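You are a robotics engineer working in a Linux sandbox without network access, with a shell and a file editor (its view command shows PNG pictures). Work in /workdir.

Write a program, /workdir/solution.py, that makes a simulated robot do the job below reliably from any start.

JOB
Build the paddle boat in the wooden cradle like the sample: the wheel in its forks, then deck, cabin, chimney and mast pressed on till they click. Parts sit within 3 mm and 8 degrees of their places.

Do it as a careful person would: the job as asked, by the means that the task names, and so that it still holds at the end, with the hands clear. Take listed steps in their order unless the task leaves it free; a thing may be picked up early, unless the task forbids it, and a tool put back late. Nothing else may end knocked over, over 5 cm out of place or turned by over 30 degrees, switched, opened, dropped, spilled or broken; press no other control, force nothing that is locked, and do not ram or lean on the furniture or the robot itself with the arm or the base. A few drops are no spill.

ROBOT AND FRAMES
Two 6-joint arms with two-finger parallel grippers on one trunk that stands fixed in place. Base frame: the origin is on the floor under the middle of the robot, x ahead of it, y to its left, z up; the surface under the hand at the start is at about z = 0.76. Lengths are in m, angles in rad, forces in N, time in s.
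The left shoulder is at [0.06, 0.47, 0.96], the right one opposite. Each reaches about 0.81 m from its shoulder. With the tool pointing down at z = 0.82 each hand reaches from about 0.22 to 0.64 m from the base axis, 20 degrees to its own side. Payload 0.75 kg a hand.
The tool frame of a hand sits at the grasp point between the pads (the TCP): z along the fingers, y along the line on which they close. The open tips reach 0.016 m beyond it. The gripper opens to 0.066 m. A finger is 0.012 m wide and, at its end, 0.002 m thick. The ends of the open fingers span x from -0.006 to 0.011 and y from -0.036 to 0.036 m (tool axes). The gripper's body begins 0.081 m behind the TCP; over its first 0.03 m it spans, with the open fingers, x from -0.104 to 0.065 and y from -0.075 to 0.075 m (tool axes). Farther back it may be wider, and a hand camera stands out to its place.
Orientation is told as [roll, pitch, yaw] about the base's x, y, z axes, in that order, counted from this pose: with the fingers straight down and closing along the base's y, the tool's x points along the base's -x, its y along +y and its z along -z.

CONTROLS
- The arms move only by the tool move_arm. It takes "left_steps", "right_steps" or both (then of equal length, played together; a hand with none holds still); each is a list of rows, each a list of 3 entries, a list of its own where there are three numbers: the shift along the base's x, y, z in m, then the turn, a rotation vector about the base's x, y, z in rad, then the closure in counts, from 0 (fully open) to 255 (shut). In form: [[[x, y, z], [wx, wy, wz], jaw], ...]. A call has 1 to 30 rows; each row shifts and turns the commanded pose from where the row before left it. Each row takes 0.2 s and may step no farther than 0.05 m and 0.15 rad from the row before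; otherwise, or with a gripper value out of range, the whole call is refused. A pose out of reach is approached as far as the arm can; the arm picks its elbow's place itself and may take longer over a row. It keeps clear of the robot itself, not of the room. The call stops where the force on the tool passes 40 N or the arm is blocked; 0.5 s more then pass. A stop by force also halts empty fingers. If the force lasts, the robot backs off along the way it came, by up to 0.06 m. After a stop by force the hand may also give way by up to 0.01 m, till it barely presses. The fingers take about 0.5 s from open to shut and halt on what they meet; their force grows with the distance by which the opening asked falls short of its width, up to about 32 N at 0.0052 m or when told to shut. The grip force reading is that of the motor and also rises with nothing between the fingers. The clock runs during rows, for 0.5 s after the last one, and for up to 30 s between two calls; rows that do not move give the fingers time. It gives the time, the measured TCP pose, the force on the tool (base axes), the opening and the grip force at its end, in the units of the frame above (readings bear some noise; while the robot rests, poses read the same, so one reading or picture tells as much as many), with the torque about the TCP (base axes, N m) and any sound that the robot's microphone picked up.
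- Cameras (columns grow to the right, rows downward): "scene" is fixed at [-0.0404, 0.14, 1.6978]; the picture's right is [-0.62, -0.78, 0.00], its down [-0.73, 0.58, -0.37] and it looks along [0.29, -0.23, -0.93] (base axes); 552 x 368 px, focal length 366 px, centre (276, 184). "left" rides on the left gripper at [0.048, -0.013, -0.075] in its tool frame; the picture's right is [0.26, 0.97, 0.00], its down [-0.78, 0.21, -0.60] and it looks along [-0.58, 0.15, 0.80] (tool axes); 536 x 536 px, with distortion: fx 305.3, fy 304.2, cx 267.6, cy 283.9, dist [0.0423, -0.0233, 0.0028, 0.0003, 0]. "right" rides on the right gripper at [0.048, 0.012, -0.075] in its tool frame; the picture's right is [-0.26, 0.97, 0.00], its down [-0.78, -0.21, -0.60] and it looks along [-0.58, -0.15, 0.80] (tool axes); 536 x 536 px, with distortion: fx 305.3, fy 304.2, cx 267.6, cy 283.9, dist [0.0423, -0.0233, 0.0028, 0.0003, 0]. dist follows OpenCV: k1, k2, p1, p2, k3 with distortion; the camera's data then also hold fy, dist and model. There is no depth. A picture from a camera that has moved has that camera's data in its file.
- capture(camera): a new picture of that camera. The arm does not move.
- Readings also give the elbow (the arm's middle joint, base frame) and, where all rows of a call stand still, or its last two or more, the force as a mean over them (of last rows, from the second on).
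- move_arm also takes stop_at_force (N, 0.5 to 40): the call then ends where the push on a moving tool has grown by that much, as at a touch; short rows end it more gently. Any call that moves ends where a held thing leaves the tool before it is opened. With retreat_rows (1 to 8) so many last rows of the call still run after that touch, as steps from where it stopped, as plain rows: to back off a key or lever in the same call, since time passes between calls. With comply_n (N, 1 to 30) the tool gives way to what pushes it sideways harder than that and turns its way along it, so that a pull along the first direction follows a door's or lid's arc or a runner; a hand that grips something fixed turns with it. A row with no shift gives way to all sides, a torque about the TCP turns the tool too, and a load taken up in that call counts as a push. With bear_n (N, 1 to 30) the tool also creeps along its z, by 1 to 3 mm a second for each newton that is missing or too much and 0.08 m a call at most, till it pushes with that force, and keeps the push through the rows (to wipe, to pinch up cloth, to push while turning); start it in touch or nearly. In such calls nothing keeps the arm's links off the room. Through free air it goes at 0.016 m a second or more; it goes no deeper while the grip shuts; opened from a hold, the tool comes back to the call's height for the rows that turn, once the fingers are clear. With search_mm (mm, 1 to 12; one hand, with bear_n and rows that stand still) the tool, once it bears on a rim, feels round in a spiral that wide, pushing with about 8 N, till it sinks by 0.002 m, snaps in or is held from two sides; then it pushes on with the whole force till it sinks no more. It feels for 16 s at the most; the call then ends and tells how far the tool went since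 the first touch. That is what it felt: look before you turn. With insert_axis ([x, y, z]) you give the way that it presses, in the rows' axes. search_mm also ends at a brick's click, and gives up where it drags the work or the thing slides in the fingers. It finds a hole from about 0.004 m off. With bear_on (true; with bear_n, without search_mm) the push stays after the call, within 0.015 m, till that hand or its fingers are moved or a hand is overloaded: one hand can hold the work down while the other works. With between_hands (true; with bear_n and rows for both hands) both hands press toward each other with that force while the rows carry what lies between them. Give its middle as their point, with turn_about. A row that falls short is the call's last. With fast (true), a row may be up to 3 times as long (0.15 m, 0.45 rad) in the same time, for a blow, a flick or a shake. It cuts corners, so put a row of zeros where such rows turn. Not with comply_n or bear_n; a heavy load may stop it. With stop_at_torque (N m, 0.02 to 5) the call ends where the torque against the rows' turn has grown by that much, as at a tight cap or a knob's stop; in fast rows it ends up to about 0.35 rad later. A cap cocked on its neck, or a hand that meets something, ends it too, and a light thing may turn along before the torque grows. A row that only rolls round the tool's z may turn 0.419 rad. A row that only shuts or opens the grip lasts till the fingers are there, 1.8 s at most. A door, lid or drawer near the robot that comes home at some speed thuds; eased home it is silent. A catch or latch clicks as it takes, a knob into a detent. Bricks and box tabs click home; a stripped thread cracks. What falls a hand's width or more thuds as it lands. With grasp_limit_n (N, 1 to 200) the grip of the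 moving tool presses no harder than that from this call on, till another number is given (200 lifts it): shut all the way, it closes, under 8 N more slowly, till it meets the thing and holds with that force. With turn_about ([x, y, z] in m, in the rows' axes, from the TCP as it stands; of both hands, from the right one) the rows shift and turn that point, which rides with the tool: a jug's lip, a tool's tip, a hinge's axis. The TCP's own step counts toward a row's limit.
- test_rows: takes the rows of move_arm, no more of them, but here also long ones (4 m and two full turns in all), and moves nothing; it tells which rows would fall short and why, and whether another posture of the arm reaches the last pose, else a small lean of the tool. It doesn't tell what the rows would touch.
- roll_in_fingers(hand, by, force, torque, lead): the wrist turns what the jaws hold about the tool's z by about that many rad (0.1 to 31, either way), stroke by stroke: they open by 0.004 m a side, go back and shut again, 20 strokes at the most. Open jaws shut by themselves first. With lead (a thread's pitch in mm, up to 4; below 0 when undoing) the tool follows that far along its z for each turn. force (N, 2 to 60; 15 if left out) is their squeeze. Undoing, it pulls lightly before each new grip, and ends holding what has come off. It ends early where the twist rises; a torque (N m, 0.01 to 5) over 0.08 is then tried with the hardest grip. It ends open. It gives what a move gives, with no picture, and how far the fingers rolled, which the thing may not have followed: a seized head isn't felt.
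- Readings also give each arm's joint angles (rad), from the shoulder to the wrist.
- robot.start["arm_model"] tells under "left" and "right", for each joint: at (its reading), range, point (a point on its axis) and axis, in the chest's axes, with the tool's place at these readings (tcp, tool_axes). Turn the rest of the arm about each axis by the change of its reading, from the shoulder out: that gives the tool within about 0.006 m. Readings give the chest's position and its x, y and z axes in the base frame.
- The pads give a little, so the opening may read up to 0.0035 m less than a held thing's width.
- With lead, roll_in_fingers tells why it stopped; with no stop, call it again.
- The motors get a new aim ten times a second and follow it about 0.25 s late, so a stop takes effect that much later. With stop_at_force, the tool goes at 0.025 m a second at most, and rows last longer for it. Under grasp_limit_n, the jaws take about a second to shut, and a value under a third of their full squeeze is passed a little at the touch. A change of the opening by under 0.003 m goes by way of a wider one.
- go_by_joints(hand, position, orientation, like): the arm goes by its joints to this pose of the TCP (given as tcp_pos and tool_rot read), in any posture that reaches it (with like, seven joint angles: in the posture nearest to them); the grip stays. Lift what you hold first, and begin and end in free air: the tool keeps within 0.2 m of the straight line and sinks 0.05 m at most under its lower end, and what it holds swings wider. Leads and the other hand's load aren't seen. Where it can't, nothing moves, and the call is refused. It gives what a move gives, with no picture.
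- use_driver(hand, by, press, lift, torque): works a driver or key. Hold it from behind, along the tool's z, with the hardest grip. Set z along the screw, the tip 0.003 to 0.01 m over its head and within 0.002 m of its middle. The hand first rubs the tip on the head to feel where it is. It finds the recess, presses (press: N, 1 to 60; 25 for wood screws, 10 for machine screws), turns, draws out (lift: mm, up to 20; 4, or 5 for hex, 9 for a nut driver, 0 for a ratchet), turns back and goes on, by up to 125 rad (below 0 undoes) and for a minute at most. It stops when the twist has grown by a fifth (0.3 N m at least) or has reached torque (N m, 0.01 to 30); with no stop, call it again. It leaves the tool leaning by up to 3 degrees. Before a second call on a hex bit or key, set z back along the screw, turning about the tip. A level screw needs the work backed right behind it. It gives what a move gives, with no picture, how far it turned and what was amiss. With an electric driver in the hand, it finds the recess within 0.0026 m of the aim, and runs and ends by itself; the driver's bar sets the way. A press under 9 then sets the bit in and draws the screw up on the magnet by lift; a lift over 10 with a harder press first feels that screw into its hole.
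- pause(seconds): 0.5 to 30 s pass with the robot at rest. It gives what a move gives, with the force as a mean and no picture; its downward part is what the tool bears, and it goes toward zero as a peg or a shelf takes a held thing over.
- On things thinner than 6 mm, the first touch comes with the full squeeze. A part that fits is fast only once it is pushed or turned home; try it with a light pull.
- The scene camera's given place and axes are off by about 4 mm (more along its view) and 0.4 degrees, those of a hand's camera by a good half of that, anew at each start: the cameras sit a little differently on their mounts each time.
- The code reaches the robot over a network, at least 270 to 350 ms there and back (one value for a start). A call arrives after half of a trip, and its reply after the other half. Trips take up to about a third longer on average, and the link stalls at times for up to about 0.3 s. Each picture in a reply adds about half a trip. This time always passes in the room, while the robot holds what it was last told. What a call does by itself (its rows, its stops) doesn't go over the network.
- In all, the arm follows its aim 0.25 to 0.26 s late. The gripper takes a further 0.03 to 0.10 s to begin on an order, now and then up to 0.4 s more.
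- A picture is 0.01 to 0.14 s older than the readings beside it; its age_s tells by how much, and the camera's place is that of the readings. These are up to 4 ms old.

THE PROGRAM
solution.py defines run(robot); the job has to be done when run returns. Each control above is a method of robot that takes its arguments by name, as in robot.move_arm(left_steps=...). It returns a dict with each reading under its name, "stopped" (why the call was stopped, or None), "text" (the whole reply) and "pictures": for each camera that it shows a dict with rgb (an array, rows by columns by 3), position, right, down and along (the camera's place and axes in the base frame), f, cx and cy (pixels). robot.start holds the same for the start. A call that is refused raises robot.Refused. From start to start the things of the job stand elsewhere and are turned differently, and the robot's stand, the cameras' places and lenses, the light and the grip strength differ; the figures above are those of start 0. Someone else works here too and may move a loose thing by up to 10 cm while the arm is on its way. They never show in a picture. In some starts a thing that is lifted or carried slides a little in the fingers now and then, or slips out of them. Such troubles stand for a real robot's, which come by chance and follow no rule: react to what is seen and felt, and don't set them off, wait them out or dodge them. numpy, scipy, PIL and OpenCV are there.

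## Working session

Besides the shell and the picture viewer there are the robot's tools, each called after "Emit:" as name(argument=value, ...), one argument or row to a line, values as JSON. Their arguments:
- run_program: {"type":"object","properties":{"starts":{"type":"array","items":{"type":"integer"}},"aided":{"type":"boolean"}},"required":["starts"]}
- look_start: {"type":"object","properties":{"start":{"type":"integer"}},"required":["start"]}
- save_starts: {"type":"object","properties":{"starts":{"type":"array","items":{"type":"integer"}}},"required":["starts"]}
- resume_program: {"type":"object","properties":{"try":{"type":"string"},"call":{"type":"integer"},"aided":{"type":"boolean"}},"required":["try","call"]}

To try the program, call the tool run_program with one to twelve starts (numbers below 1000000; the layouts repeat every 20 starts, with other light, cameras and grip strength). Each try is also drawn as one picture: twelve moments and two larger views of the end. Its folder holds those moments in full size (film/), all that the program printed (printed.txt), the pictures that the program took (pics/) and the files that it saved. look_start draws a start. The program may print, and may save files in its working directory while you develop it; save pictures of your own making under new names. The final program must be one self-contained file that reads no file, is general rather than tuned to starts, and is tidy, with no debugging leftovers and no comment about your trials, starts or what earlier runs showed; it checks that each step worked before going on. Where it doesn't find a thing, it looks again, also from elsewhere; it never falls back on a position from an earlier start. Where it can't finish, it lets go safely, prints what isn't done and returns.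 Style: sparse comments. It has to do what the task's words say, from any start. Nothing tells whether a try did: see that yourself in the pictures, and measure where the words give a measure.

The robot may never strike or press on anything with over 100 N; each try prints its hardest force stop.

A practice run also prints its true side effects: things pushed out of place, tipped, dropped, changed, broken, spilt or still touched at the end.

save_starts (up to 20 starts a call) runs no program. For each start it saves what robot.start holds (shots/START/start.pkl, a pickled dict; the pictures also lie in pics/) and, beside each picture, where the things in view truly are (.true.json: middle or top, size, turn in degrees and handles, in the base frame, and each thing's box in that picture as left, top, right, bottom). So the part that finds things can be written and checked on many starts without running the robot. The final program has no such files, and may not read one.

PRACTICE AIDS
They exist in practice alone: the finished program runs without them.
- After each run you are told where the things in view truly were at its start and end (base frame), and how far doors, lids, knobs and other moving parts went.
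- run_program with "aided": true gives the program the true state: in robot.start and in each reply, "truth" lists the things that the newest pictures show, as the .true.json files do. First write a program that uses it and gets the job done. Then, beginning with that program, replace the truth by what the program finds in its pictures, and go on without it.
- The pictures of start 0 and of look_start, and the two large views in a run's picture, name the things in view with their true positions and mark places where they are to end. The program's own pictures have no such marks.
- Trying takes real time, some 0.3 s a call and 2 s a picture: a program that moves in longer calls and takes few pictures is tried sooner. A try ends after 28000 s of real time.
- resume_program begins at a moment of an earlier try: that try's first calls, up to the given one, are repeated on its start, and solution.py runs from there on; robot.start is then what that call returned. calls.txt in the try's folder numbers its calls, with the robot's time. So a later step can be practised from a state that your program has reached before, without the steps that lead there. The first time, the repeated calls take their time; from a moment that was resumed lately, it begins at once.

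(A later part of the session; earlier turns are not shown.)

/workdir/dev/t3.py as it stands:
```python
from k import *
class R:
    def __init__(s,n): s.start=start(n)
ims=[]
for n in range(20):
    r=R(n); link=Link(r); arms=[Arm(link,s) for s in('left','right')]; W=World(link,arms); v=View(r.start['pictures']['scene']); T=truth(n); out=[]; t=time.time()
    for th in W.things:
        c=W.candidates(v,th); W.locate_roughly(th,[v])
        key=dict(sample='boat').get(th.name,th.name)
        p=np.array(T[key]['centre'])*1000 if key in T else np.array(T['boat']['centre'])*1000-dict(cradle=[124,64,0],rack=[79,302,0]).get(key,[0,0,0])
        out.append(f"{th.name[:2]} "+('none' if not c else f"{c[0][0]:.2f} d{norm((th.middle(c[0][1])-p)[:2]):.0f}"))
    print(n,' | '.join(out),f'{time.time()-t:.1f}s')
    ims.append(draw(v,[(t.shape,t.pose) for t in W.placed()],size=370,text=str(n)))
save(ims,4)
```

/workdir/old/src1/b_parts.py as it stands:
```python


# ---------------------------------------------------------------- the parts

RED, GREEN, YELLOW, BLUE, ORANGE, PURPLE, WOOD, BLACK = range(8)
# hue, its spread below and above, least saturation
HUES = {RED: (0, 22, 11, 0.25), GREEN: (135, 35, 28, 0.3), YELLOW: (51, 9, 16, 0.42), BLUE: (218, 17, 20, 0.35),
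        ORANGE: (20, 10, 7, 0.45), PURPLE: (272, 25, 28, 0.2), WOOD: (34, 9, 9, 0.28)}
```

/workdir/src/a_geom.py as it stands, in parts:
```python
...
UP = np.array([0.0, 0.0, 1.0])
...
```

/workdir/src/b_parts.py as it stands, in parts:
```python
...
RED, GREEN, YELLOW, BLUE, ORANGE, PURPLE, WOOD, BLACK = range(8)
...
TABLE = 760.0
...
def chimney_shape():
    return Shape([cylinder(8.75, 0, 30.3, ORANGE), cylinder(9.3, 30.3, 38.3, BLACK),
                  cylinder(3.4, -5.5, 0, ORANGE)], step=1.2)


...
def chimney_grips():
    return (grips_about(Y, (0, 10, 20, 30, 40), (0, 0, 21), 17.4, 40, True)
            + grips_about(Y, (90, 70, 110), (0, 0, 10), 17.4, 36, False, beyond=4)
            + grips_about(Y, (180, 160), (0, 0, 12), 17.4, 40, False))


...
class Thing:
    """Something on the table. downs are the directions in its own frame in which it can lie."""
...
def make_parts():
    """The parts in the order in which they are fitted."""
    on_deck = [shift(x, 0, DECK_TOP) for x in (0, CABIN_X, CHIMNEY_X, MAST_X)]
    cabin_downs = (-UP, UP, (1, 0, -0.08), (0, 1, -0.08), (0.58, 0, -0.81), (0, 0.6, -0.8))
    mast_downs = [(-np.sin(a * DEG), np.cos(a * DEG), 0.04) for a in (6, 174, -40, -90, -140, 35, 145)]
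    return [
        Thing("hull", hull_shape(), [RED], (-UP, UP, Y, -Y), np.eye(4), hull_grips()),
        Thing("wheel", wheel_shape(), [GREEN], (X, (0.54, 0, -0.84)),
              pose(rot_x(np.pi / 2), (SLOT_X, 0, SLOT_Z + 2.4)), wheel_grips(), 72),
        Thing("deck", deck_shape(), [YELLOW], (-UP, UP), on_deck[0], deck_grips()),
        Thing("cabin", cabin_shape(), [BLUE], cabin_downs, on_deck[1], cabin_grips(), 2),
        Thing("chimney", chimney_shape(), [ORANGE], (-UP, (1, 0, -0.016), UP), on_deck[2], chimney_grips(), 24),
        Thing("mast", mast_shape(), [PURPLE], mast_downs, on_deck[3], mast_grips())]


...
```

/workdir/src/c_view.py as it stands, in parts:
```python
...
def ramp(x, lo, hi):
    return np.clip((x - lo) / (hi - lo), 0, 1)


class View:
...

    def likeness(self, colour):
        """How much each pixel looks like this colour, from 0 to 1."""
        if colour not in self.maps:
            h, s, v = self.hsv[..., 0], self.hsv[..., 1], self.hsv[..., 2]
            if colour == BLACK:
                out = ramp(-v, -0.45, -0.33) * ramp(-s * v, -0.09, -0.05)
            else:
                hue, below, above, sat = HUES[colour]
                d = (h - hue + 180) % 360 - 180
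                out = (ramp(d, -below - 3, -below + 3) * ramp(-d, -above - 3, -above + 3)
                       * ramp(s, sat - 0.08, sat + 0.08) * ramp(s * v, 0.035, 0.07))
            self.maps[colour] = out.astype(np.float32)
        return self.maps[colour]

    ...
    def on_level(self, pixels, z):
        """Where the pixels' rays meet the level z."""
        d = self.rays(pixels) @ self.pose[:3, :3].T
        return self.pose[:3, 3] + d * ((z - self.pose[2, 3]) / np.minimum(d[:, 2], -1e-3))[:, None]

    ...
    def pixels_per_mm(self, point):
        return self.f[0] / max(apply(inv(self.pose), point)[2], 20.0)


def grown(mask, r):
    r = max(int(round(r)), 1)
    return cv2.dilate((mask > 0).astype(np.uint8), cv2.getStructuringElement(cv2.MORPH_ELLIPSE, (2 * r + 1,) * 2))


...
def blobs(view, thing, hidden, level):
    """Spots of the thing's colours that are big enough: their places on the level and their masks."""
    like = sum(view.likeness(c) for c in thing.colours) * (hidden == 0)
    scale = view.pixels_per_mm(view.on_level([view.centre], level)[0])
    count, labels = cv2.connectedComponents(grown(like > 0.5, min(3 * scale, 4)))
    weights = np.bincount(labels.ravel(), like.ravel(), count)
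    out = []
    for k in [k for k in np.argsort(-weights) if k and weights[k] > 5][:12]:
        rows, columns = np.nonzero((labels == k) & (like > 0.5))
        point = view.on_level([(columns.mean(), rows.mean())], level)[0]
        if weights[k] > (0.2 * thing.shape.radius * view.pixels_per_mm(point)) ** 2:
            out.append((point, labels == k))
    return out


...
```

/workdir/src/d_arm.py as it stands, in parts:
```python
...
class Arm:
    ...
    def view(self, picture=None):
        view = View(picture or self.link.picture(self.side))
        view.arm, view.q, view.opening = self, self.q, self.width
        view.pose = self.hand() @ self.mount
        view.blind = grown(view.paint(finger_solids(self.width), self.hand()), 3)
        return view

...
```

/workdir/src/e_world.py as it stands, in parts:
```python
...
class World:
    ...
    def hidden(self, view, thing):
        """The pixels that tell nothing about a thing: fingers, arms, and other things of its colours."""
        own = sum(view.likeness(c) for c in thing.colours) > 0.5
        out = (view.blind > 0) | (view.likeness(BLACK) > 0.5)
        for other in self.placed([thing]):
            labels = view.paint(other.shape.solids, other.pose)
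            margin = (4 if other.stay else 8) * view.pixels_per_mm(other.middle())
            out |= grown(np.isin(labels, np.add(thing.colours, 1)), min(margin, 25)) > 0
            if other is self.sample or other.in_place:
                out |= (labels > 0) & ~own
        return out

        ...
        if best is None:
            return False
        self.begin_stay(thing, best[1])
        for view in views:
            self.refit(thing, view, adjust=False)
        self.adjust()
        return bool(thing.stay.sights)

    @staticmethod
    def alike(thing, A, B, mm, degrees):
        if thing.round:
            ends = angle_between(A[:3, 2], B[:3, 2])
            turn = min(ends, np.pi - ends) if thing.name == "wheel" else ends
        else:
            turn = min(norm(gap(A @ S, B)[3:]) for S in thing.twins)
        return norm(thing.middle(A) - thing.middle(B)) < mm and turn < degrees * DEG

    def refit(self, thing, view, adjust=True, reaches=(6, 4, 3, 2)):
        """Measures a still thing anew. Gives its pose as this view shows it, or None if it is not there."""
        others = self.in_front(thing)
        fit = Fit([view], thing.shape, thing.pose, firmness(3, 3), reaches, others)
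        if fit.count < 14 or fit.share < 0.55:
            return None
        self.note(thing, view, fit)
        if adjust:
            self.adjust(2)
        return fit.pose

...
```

View /workdir/pics/z.png

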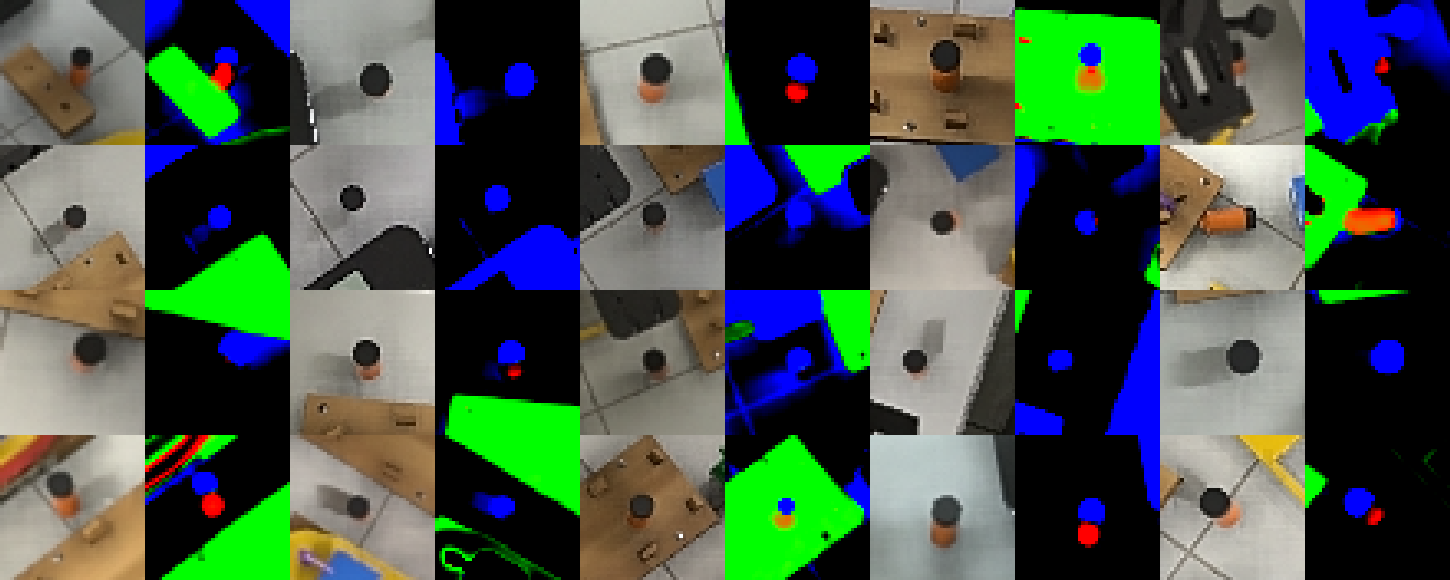

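```bash
cd /workdir; python - <<'E'
s=open('src/c_view.py').read()
a=s.index("    @staticmethod\n    def balanced"); b=s.index("    def likeness")
s=s[:a]+'''    @staticmethod
    def balanced(rgb):
        """The picture with its brightest greys made one and the same light grey."""
        few = rgb[::4, ::4].reshape(-1, 3)
        top, low = few.max(1), few.min(1)
        pale = few[(top - low < 0.25 * top) & (top < 254) & (top > 75)]
        if len(pale) < 200:
            return rgb
        white = np.median(pale[pale.sum(1) >= np.median(pale.sum(1))], 0)
        return rgb * (200 / white).astype(np.float32)

'''+s[b:]
s=s.replace("out = ramp(-v, -0.45, -0.33) * ramp(-s * v, -0.09, -0.05)","out = ramp(-v, -0.43, -0.33) * ramp(-s * v, -0.09, -0.05)")
open('src/c_view.py','w').write(s)
s=open('src/b_parts.py').read()
s=s.replace('''Thing("chimney", chimney_shape(), [ORANGE], (-UP, (1, 0, -0.016), UP), on_deck[2], chimney_grips(), 24),''','''Thing("chimney", chimney_shape(), [ORANGE, BLACK], (-UP, (1, 0, -0.016), UP), on_deck[2],
              chimney_grips(), 24),''')
open('src/b_parts.py','w').write(s)
s=open('src/e_world.py').read()
s=s.replace('''        out = (view.blind > 0) | (view.likeness(BLACK) > 0.5)
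''','''        dark = (view.likeness(BLACK) > 0.5) & (view.blind == 0)
        if BLACK in thing.colours:
            r = 13 * view.pixels_per_mm(view.on_level([view.centre], TABLE + 38)[0])
            dark = grown(grown(~dark, r) == 0, r + 2) > 0
        out = (view.blind > 0) | dark
''')
open('src/e_world.py','w').write(s)
s=open('src/c_view.py').read()
s=s.replace("for k in [k for k in np.argsort(-weights) if k and weights[k] > 5][:12]:","for k in [k for k in np.argsort(-weights) if k and weights[k] > 5][:60]:")
s=s.replace("""        if weights[k] > (0.2 * thing.shape.radius * view.pixels_per_mm(point)) ** 2:
""","""        if 0.04 < weights[k] / (thing.shape.radius * view.pixels_per_mm(point)) ** 2 < 12:
""")
open('src/c_view.py','w').write(s)
E
cd dev; python t3.py
```

```text
0 sa 0.54 d6 | cr 0.95 d21 | ra 0.90 d7 | hu 0.93 d1 | wh 0.76 d4 | de 0.85 d8 | ca 0.80 d6 | ch 0.60 d90 | ma 0.69 d10 4.6s
1 sa 0.66 d8 | cr 0.88 d6 | ra 0.93 d7 | hu 0.90 d6 | wh 0.86 d8 | de 0.91 d10 | ca 0.88 d9 | ch 0.78 d9 | ma 0.70 d8 4.7s
2 sa 0.58 d6 | cr 0.93 d9 | ra 0.88 d5 | hu 0.93 d7 | wh 0.79 d4 | de 0.94 d3 | ca 0.84 d5 | ch 0.61 d138 | ma 0.78 d3 5.4s
3 sa 0.62 d5 | cr 0.93 d2 | ra 0.92 d4 | hu 0.95 d4 | wh 0.89 d3 | de 0.93 d7 | ca 0.85 d7 | ch 0.60 d127 | ma 0.61 d14 5.5s
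4 sa 0.58 d12 | cr 0.76 d14 | ra 0.88 d18 | hu 0.91 d13 | wh 0.75 d14 | de 0.87 d15 | ca 0.81 d12 | ch 0.48 d377 | ma 0.50 d12 3.9s
5 sa 0.65 d1 | cr 0.90 d5 | ra 0.92 d6 | hu 0.89 d1 | wh 0.85 d4 | de 0.88 d2 | ca 0.87 d2 | ch 0.72 d483 | ma 0.54 d34 4.0s
6 sa 0.68 d16 | cr 0.93 d21 | ra 0.92 d21 | hu 0.93 d12 | wh 0.83 d13 | de 0.89 d19 | ca 0.90 d16 | ch 0.84 d17 | ma 0.77 d17 4.2s
7 sa 0.59 d3 | cr 0.93 d3 | ra 0.93 d2 | hu 0.93 d5 | wh 0.79 d7 | de 0.90 d1 | ca 0.88 d1 | ch 0.79 d109 | ma 0.80 d1 3.7s
8 sa 0.69 d3 | cr 0.96 d2 | ra 0.86 d6 | hu 0.87 d3 | wh 0.41 d7 | de 0.75 d0 | ca 0.88 d2 | ch 0.66 d224 | ma 0.74 d2 3.7s
9 sa 0.55 d4 | cr 0.84 d8 | ra 0.89 d8 | hu 0.90 d3 | wh 0.74 d5 | de 0.92 d5 | ca 0.77 d5 | ch 0.67 d207 | ma 0.53 d4 5.0s
10 sa 0.57 d9 | cr 0.93 d8 | ra 0.64 d315 | hu 0.92 d10 | wh 0.79 d14 | de 0.88 d8 | ca 0.89 d11 | ch 0.71 d153 | ma 0.73 d12 4.7s
11 sa 0.70 d3 | cr 0.94 d5 | ra 0.92 d4 | hu 0.93 d4 | wh 0.78 d3 | de 0.88 d3 | ca 0.92 d4 | ch 0.59 d235 | ma 0.73 d3 4.7s
12 sa 0.56 d2 | cr 0.95 d3 | ra 0.92 d3 | hu 0.92 d0 | wh 0.81 d8 | de 0.89 d4 | ca 0.85 d1 | ch 0.56 d363 | ma 0.72 d2 3.9s
13 sa 0.52 d24 | cr 0.95 d20 | ra 0.75 d22 | hu 0.91 d23 | wh 0.72 d22 | de 0.90 d22 | ca 0.84 d23 | ch 0.70 d247 | ma 0.78 d24 3.8s
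14 sa 0.75 d8 | cr 0.95 d10 | ra 0.94 d7 | hu 0.95 d10 | wh 0.83 d8 | de 0.89 d6 | ca 0.91 d7 | ch 0.85 d6 | ma 0.69 d11 4.2s
15 sa 0.50 d12 | cr 0.94 d8 | ra 0.88 d10 | hu 0.94 d9 | wh 0.78 d11 | de 0.92 d13 | ca 0.71 d14 | ch 0.91 d129 | ma 0.72 d16 4.6s
16 sa 0.69 d5 | cr 0.93 d3 | ra 0.87 d5 | hu 0.89 d6 | wh 0.76 d9 | de 0.88 d7 | ca 0.87 d7 | ch 0.76 d309 | ma 0.72 d6 4.0s
17 sa 0.60 d10 | cr 0.94 d15 | ra 0.92 d12 | hu 0.90 d15 | wh 0.81 d21 | de 0.91 d13 | ca 0.90 d12 | ch 0.78 d301 | ma 0.65 d10 3.5s
18 sa 0.55 d10 | cr 0.86 d14 | ra 0.91 d15 | hu 0.94 d10 | wh 0.79 d13 | de 0.92 d11 | ca 0.80 d12 | ch 0.65 d111 | ma 0.67 d9 6.1s
19 sa 0.69 d7 | cr 0.89 d5 | ra 0.92 d8 | hu 0.93 d6 | wh 0.83 d6 | de 0.92 d8 | ca 0.89 d9 | ch 0.61 d9 | ma 0.71 d8 4.6s
```

View /workdir/pics/z.png

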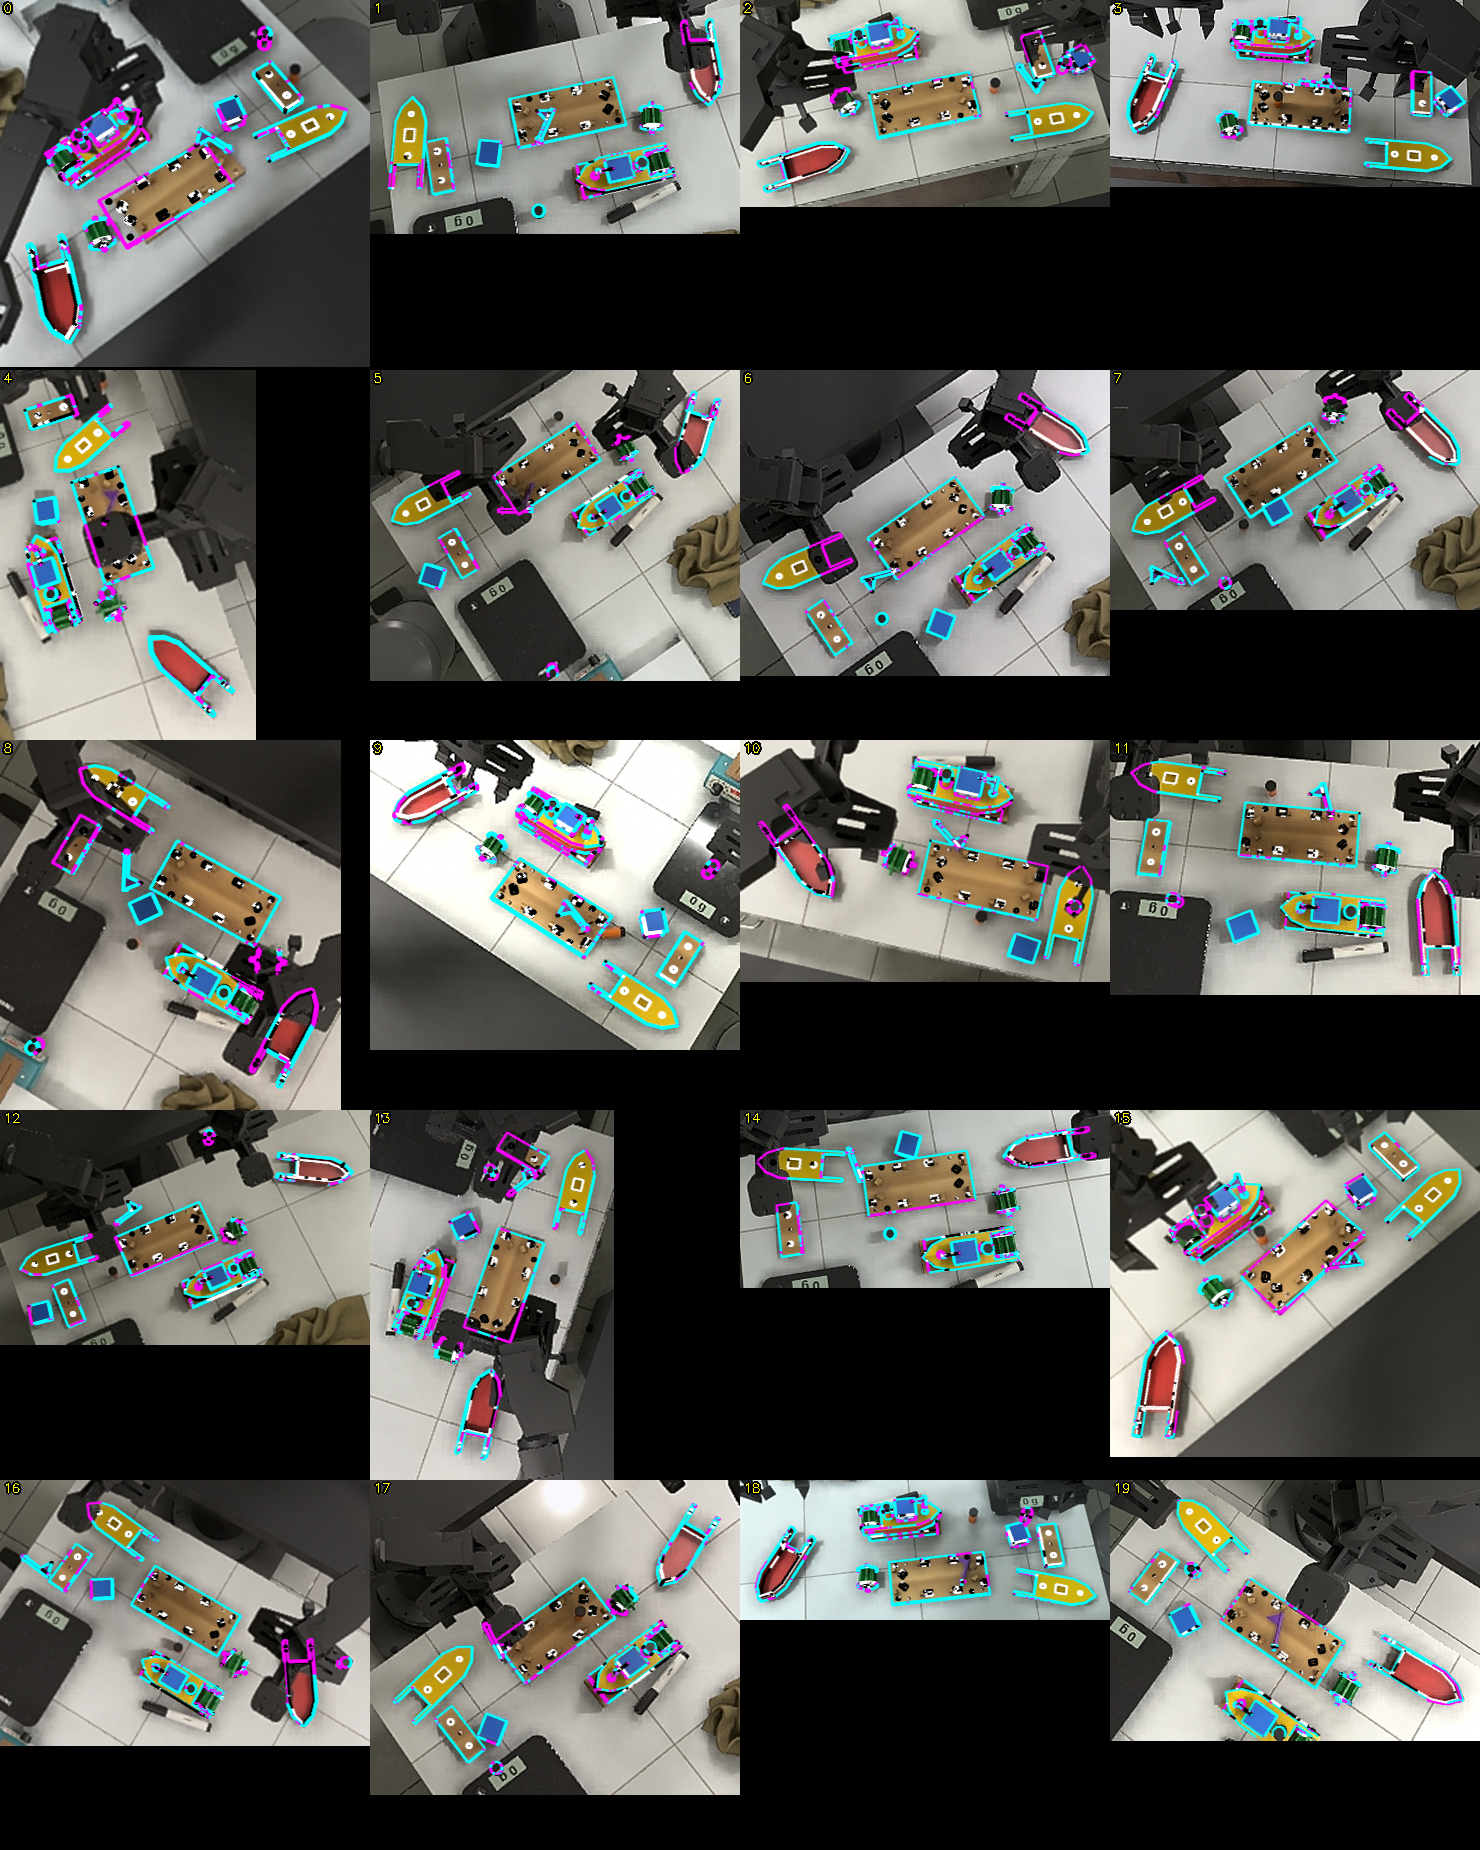

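```bash
cd /workdir; ls; wc -l src/* dev/*.py; cat src/a_geom.py
```

```text
dev
old
pics
runs
shots
solution.py
src
start0
   296 src/a_geom.py
   214 src/b_parts.py
   314 src/c_view.py
   205 src/d_arm.py
   282 src/e_world.py
    17 dev/cal1.py
    38 dev/cal2.py
    20 dev/core.py
    11 dev/err1.py
    19 dev/fing0.py
    54 dev/fing1.py
    20 dev/fing2.py
    58 dev/fit1.py
    12 dev/fit2.py
    44 dev/fit3.py
    17 dev/fit4.py
    25 dev/fit5.py
     7 dev/fr1.py
    13 dev/fr2.py
     9 dev/fr3.py
    23 dev/fr4.py
    12 dev/fr5.py
    28 dev/k.py
    36 dev/kin.py
    61 dev/models.py
    10 dev/ortho.py
    15 dev/sheet.py
    10 dev/t1.py
    24 dev/t2.py
    14 dev/t3.py
     8 dev/t4.py
    35 dev/x3.py
    69 dev/xarm.py
    31 dev/xlib.py
    25 dev/zoom.py
  2076 total
"""Builds the paddle boat in its cradle. Lengths are in mm, poses are 4 x 4 matrices."""
import copy
import functools
import itertools

import cv2
import numpy as np
from scipy.spatial import ConvexHull
from scipy.spatial.transform import Rotation

cv2.setNumThreads(1)
UP = np.array([0.0, 0.0, 1.0])
DEG = np.pi / 180


# ---------------------------------------------------------------- poses

def rot(v):
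    return cv2.Rodrigues(np.asarray(v, float))[0]


def rotvec(R):
    return Rotation.from_matrix(R[:3, :3]).as_rotvec()


def rot_x(a):
    return rot([a, 0, 0])


def rot_y(a):
    return rot([0, a, 0])


def rot_z(a):
    return rot([0, 0, a])


def pose(R=None, p=(0, 0, 0)):
    T = np.eye(4)
    if R is not None:
        T[:3, :3] = R
    T[:3, 3] = p
    return T


def shift(x=0.0, y=0.0, z=0.0):
    return pose(None, (x, y, z))


def inv(T):
    return pose(T[:3, :3].T, -T[:3, :3].T @ T[:3, 3])


def apply(T, P):
    return np.asarray(P, float) @ T[:3, :3].T + T[:3, 3]


def unit(v):
    v = np.asarray(v, float)
    return v / np.maximum(np.linalg.norm(v, axis=-1, keepdims=True), 1e-12)


def norm(v):
    return float(np.linalg.norm(v))


def wrap(a):
    return (a + np.pi) % (2 * np.pi) - np.pi


def heading(T):
    return float(np.arctan2(T[1, 0], T[0, 0]))


def angle_between(a, b):
    return float(np.arccos(np.clip(unit(a) @ unit(b), -1, 1)))


def cross(a, b):
    return np.array([a[1] * b[2] - a[2] * b[1], a[2] * b[0] - a[0] * b[2], a[0] * b[1] - a[1] * b[0]])


def turn_about(axis, a, b):
    """The angle about the axis from a to b."""
    return float(np.arctan2(axis @ cross(a, b), a @ b - (a @ axis) * (b @ axis)))


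def turn_onto(a, b):
    """The least rotation that takes direction a to direction b."""
    axis = np.cross(a, b)
    if norm(axis) < 1e-9:
        axis = np.cross(a, [0.3, 0.5, 0.8])
    return rot(unit(axis) * angle_between(a, b))


def nudged(T, d):
    """T shifted by d[:3] and turned about its own origin by d[3:], in the outer frame's axes."""
    return pose(rot(d[3:6]) @ T[:3, :3], T[:3, 3] + d[:3])


def gap(A, B):
    """The nudge that takes B to A."""
    return np.r_[A[:3, 3] - B[:3, 3], rotvec(A[:3, :3] @ B[:3, :3].T)]


def both_ways(T):
    """Takes nudges from the axes of T to the outer ones."""
    return np.kron(np.eye(2), T[:3, :3])


def lever(r):
    """Takes a nudge about one point to the nudge about a point r from it."""
    out = np.eye(6)
    out[:3, 3:] = np.cross(r, np.eye(3))
    return out


def firmness(shifts, degrees):
    """The inverse covariance of a pose that is known to within these amounts."""
    return np.diag(np.r_[np.ones(3) * shifts, np.ones(3) * degrees * DEG] ** -2.0)


# ---------------------------------------------------------------- shapes

class Solid:
    """A convex piece of a part, with its sharp edges."""

    def __init__(self, corners, colour, edges=None):
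        self.corners = np.asarray(corners, float)
        self.colour = colour
        self.cone = None
        eq = ConvexHull(self.corners).equations
        self.planes = eq[np.unique(np.round(eq, 4) + 0.0, axis=0, return_index=True)[1]]
        self.edges = np.zeros((0, 2, 3)) if edges is None else np.asarray(edges, float)

    def moved(self, T):
        out = Solid(apply(T, self.corners), self.colour, apply(T, self.edges))
        if self.cone:
            out.cone = (T @ self.cone[0],) + self.cone[1:]
        return out


def loop_edges(ring):
    return np.stack([ring, np.roll(ring, -1, 0)], 1)


def loft(lower, upper, colour):
    lower, upper = np.asarray(lower, float), np.asarray(upper, float)
    edges = np.concatenate([loop_edges(lower), loop_edges(upper), np.stack([lower, upper], 1)])
    return Solid(np.r_[lower, upper], colour, edges)


def at_height(outline, z):
    return np.c_[np.asarray(outline, float), np.full(len(outline), float(z))]


def prism(outline, z0, z1, colour):
    return loft(at_height(outline, z0), at_height(outline, z1), colour)


def rectangle(x0, x1, y0, y1):
    return np.array([[x0, y0], [x1, y0], [x1, y1], [x0, y1]], float)


def inset(outline, d):
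    along = unit(np.roll(outline, -1, 0) - outline)
    after = np.c_[-along[:, 1], along[:, 0]]
    before = np.roll(after, 1, 0)
    return outline + d * (after + before) / (1 + (after * before).sum(1))[:, None]


def box(x0, x1, y0, y1, z0, z1, colour):
    return prism(rectangle(x0, x1, y0, y1), z0, z1, colour)


def circle(r, x=0.0, y=0.0, n=24):
    a = np.arange(n) * 2 * np.pi / n
    return np.c_[x + r * np.cos(a), y + r * np.sin(a)]


def ring_edges(r, z, x=0.0, y=0.0, n=24):
    return loop_edges(at_height(circle(r / np.cos(np.pi / n), x, y, n), z))


def cylinder(r, z0, z1, colour, r1=None):
    r1 = r if r1 is None else r1
    n = 32 if r > 12 else 20
    corners = np.r_[at_height(circle(r, n=16), z0), at_height(circle(r1, n=16), z1)]
    out = Solid(corners, colour, np.r_[ring_edges(r, z0, n=n), ring_edges(r1, z1, n=n)])
    out.cone = (np.eye(4), r, z0, r1, z1)
    return out


def blank(solid):
    """The solid without edges: it hides what is behind it, but is not sought in pictures."""
    return Solid(solid.corners, solid.colour)


class Shape:
    """A union of convex solids with marks (flat edges on its faces), sampled along its edges."""

    def __init__(self, solids, marks=(), step=2.0, like=None):
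        self.solids, self.marks, self.step = list(solids), list(marks), step
        most = max(len(s.planes) for s in self.solids)
        self.planes = np.array([np.r_[s.planes, np.repeat(s.planes[:1], most - len(s.planes), 0)]
                                for s in self.solids], np.float32)
        self.corners = np.concatenate([s.corners for s in self.solids])
        self.low, self.high = self.corners.min(0), self.corners.max(0)
        self.middle = (self.low + self.high) / 2
        self.radius = float(np.linalg.norm(self.corners - self.middle, axis=1).max())
        groups = [(s.edges, s.colour) for s in self.solids] + self.marks
        edges = np.concatenate([e for e, _ in groups])
        length = np.linalg.norm(edges[:, 1] - edges[:, 0], axis=1)
        self.counts = like.counts if like else np.maximum(1, np.round(length / step)).astype(int)
        index = np.repeat(np.arange(len(edges)), self.counts)
        share = np.concatenate([(np.arange(c) + 0.5) / c for c in self.counts])[:, None]
        points = edges[index, 0] * (1 - share) + edges[index, 1] * share
        along = unit(edges[index, 1] - edges[index, 0])
        colour = np.concatenate([[c] * len(e) for e, c in groups])[index]
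        flat = index >= sum(len(s.edges) for s in self.solids)
        self.keep = like.keep if like else flat | self.is_sharp(points, along)
        self.points, self.along = points[self.keep], along[self.keep]
        self.colour, self.flat = colour[self.keep], flat[self.keep]
        self.cones = [s for s in self.solids if s.cone]
        self.cone_counts = like.cone_counts if like else [
            max(1, int(abs(s.cone[4] - s.cone[2]) / step * 1.3)) for s in self.cones]
        spots = np.concatenate([self.corners] + [self.samples(eye)[0] for eye in 1000 * np.eye(3)])
        self.spots = spots[np.unique(np.round(spots / 4), axis=0, return_index=True)[1]]

    def depth(self, P):
        """About how far each point lies outside the shape; below zero within it."""
        P = np.asarray(P, np.float32)
        return ((self.planes[..., :3] @ P.T) + self.planes[..., 3:]).max(1).min(0)

    def is_sharp(self, points, along):
        a = unit(np.cross(along, [0.31, 0.53, 0.79]))
        b = np.cross(along, a)
        turns = (np.arange(24) + 0.37) * np.pi / 12
        filled = np.mean([self.depth(points + 0.6 * (np.cos(t) * a + np.sin(t) * b)) < 0.02 for t in turns], 0)
        return (filled < 0.44) | ((filled > 0.6) & (filled < 0.9))

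    def samples(self, eye):
        """Points on the edges and on the round pieces' outlines as seen from eye."""
        points, along, colour = [self.points], [self.along], [self.colour]
        for s, n in zip(self.cones, self.cone_counts):
            T, r0, z0, r1, z1 = s.cone
            e = apply(inv(T), eye)
            share = (np.arange(n) + 0.5) / n
            reach = (r0 + (r1 - r0) * (e[2] - z0) / (z1 - z0)) / max(np.hypot(e[0], e[1]), 1e-6)
            for side in (-1, 1):
                a = np.arctan2(e[1], e[0]) + side * np.arccos(np.clip(reach, -1, 1))
                d = np.array([np.cos(a), np.sin(a), 0])
                p0, p1 = apply(T, d * r0 + UP * z0), apply(T, d * r1 + UP * z1)
                points.append(p0 + share[:, None] * (p1 - p0))
                along.append(np.tile(unit(p1 - p0), (n, 1)))
                colour.append(np.full(n, s.colour))
        return np.concatenate(points), np.concatenate(along), np.concatenate(colour)

    def first_hit(self, eye, targets, shrink=0.0):
        """For rays from eye: the share of the way to each target at which the shape is met, and its solid."""
        d = (targets - eye).astype(np.float32)
        start = (self.planes[..., :3] @ eye.astype(np.float32) + self.planes[..., 3] + shrink)[..., None]
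        rate = self.planes[..., :3] @ d.T
        rate[np.abs(rate) < 1e-6] = 1e-6
        t = -start / rate
        enter = np.where(rate < 0, t, 0).max(1)
        leave = np.where(rate > 0, t, 1e6).min(1)
        enter[enter >= leave] = np.inf
        return enter.min(0), enter.argmin(0)

    def moved(self, T):
        return [s.moved(T) for s in self.solids], [(apply(T, e), c) for e, c in self.marks]


def distance(a, A, b, B):
    """About how far apart two shapes are at these poses; zero where they overlap, and rough from 30 on."""
    rough = norm(apply(A, a.middle) - apply(B, b.middle)) - a.radius - b.radius
    if rough > 30:
        return rough
    least, T = 30.0, inv(B) @ A
    for first, second, T in ((a, b, T), (b, a, inv(T))):
        P = apply(T, first.spots)
        P = P[((P > second.low - least) & (P < second.high + least)).all(1)]
        if len(P):
            least = min(least, max(float(second.depth(P).min()), 0.0))
    return least


def joined(items, step=2.0):
    """One shape of several, each given with its pose."""
    solids, marks = [], []
    for shape, T in items:
        s, m = shape.moved(T)
        solids += s
        marks += m
    return Shape(solids, marks, step)
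```

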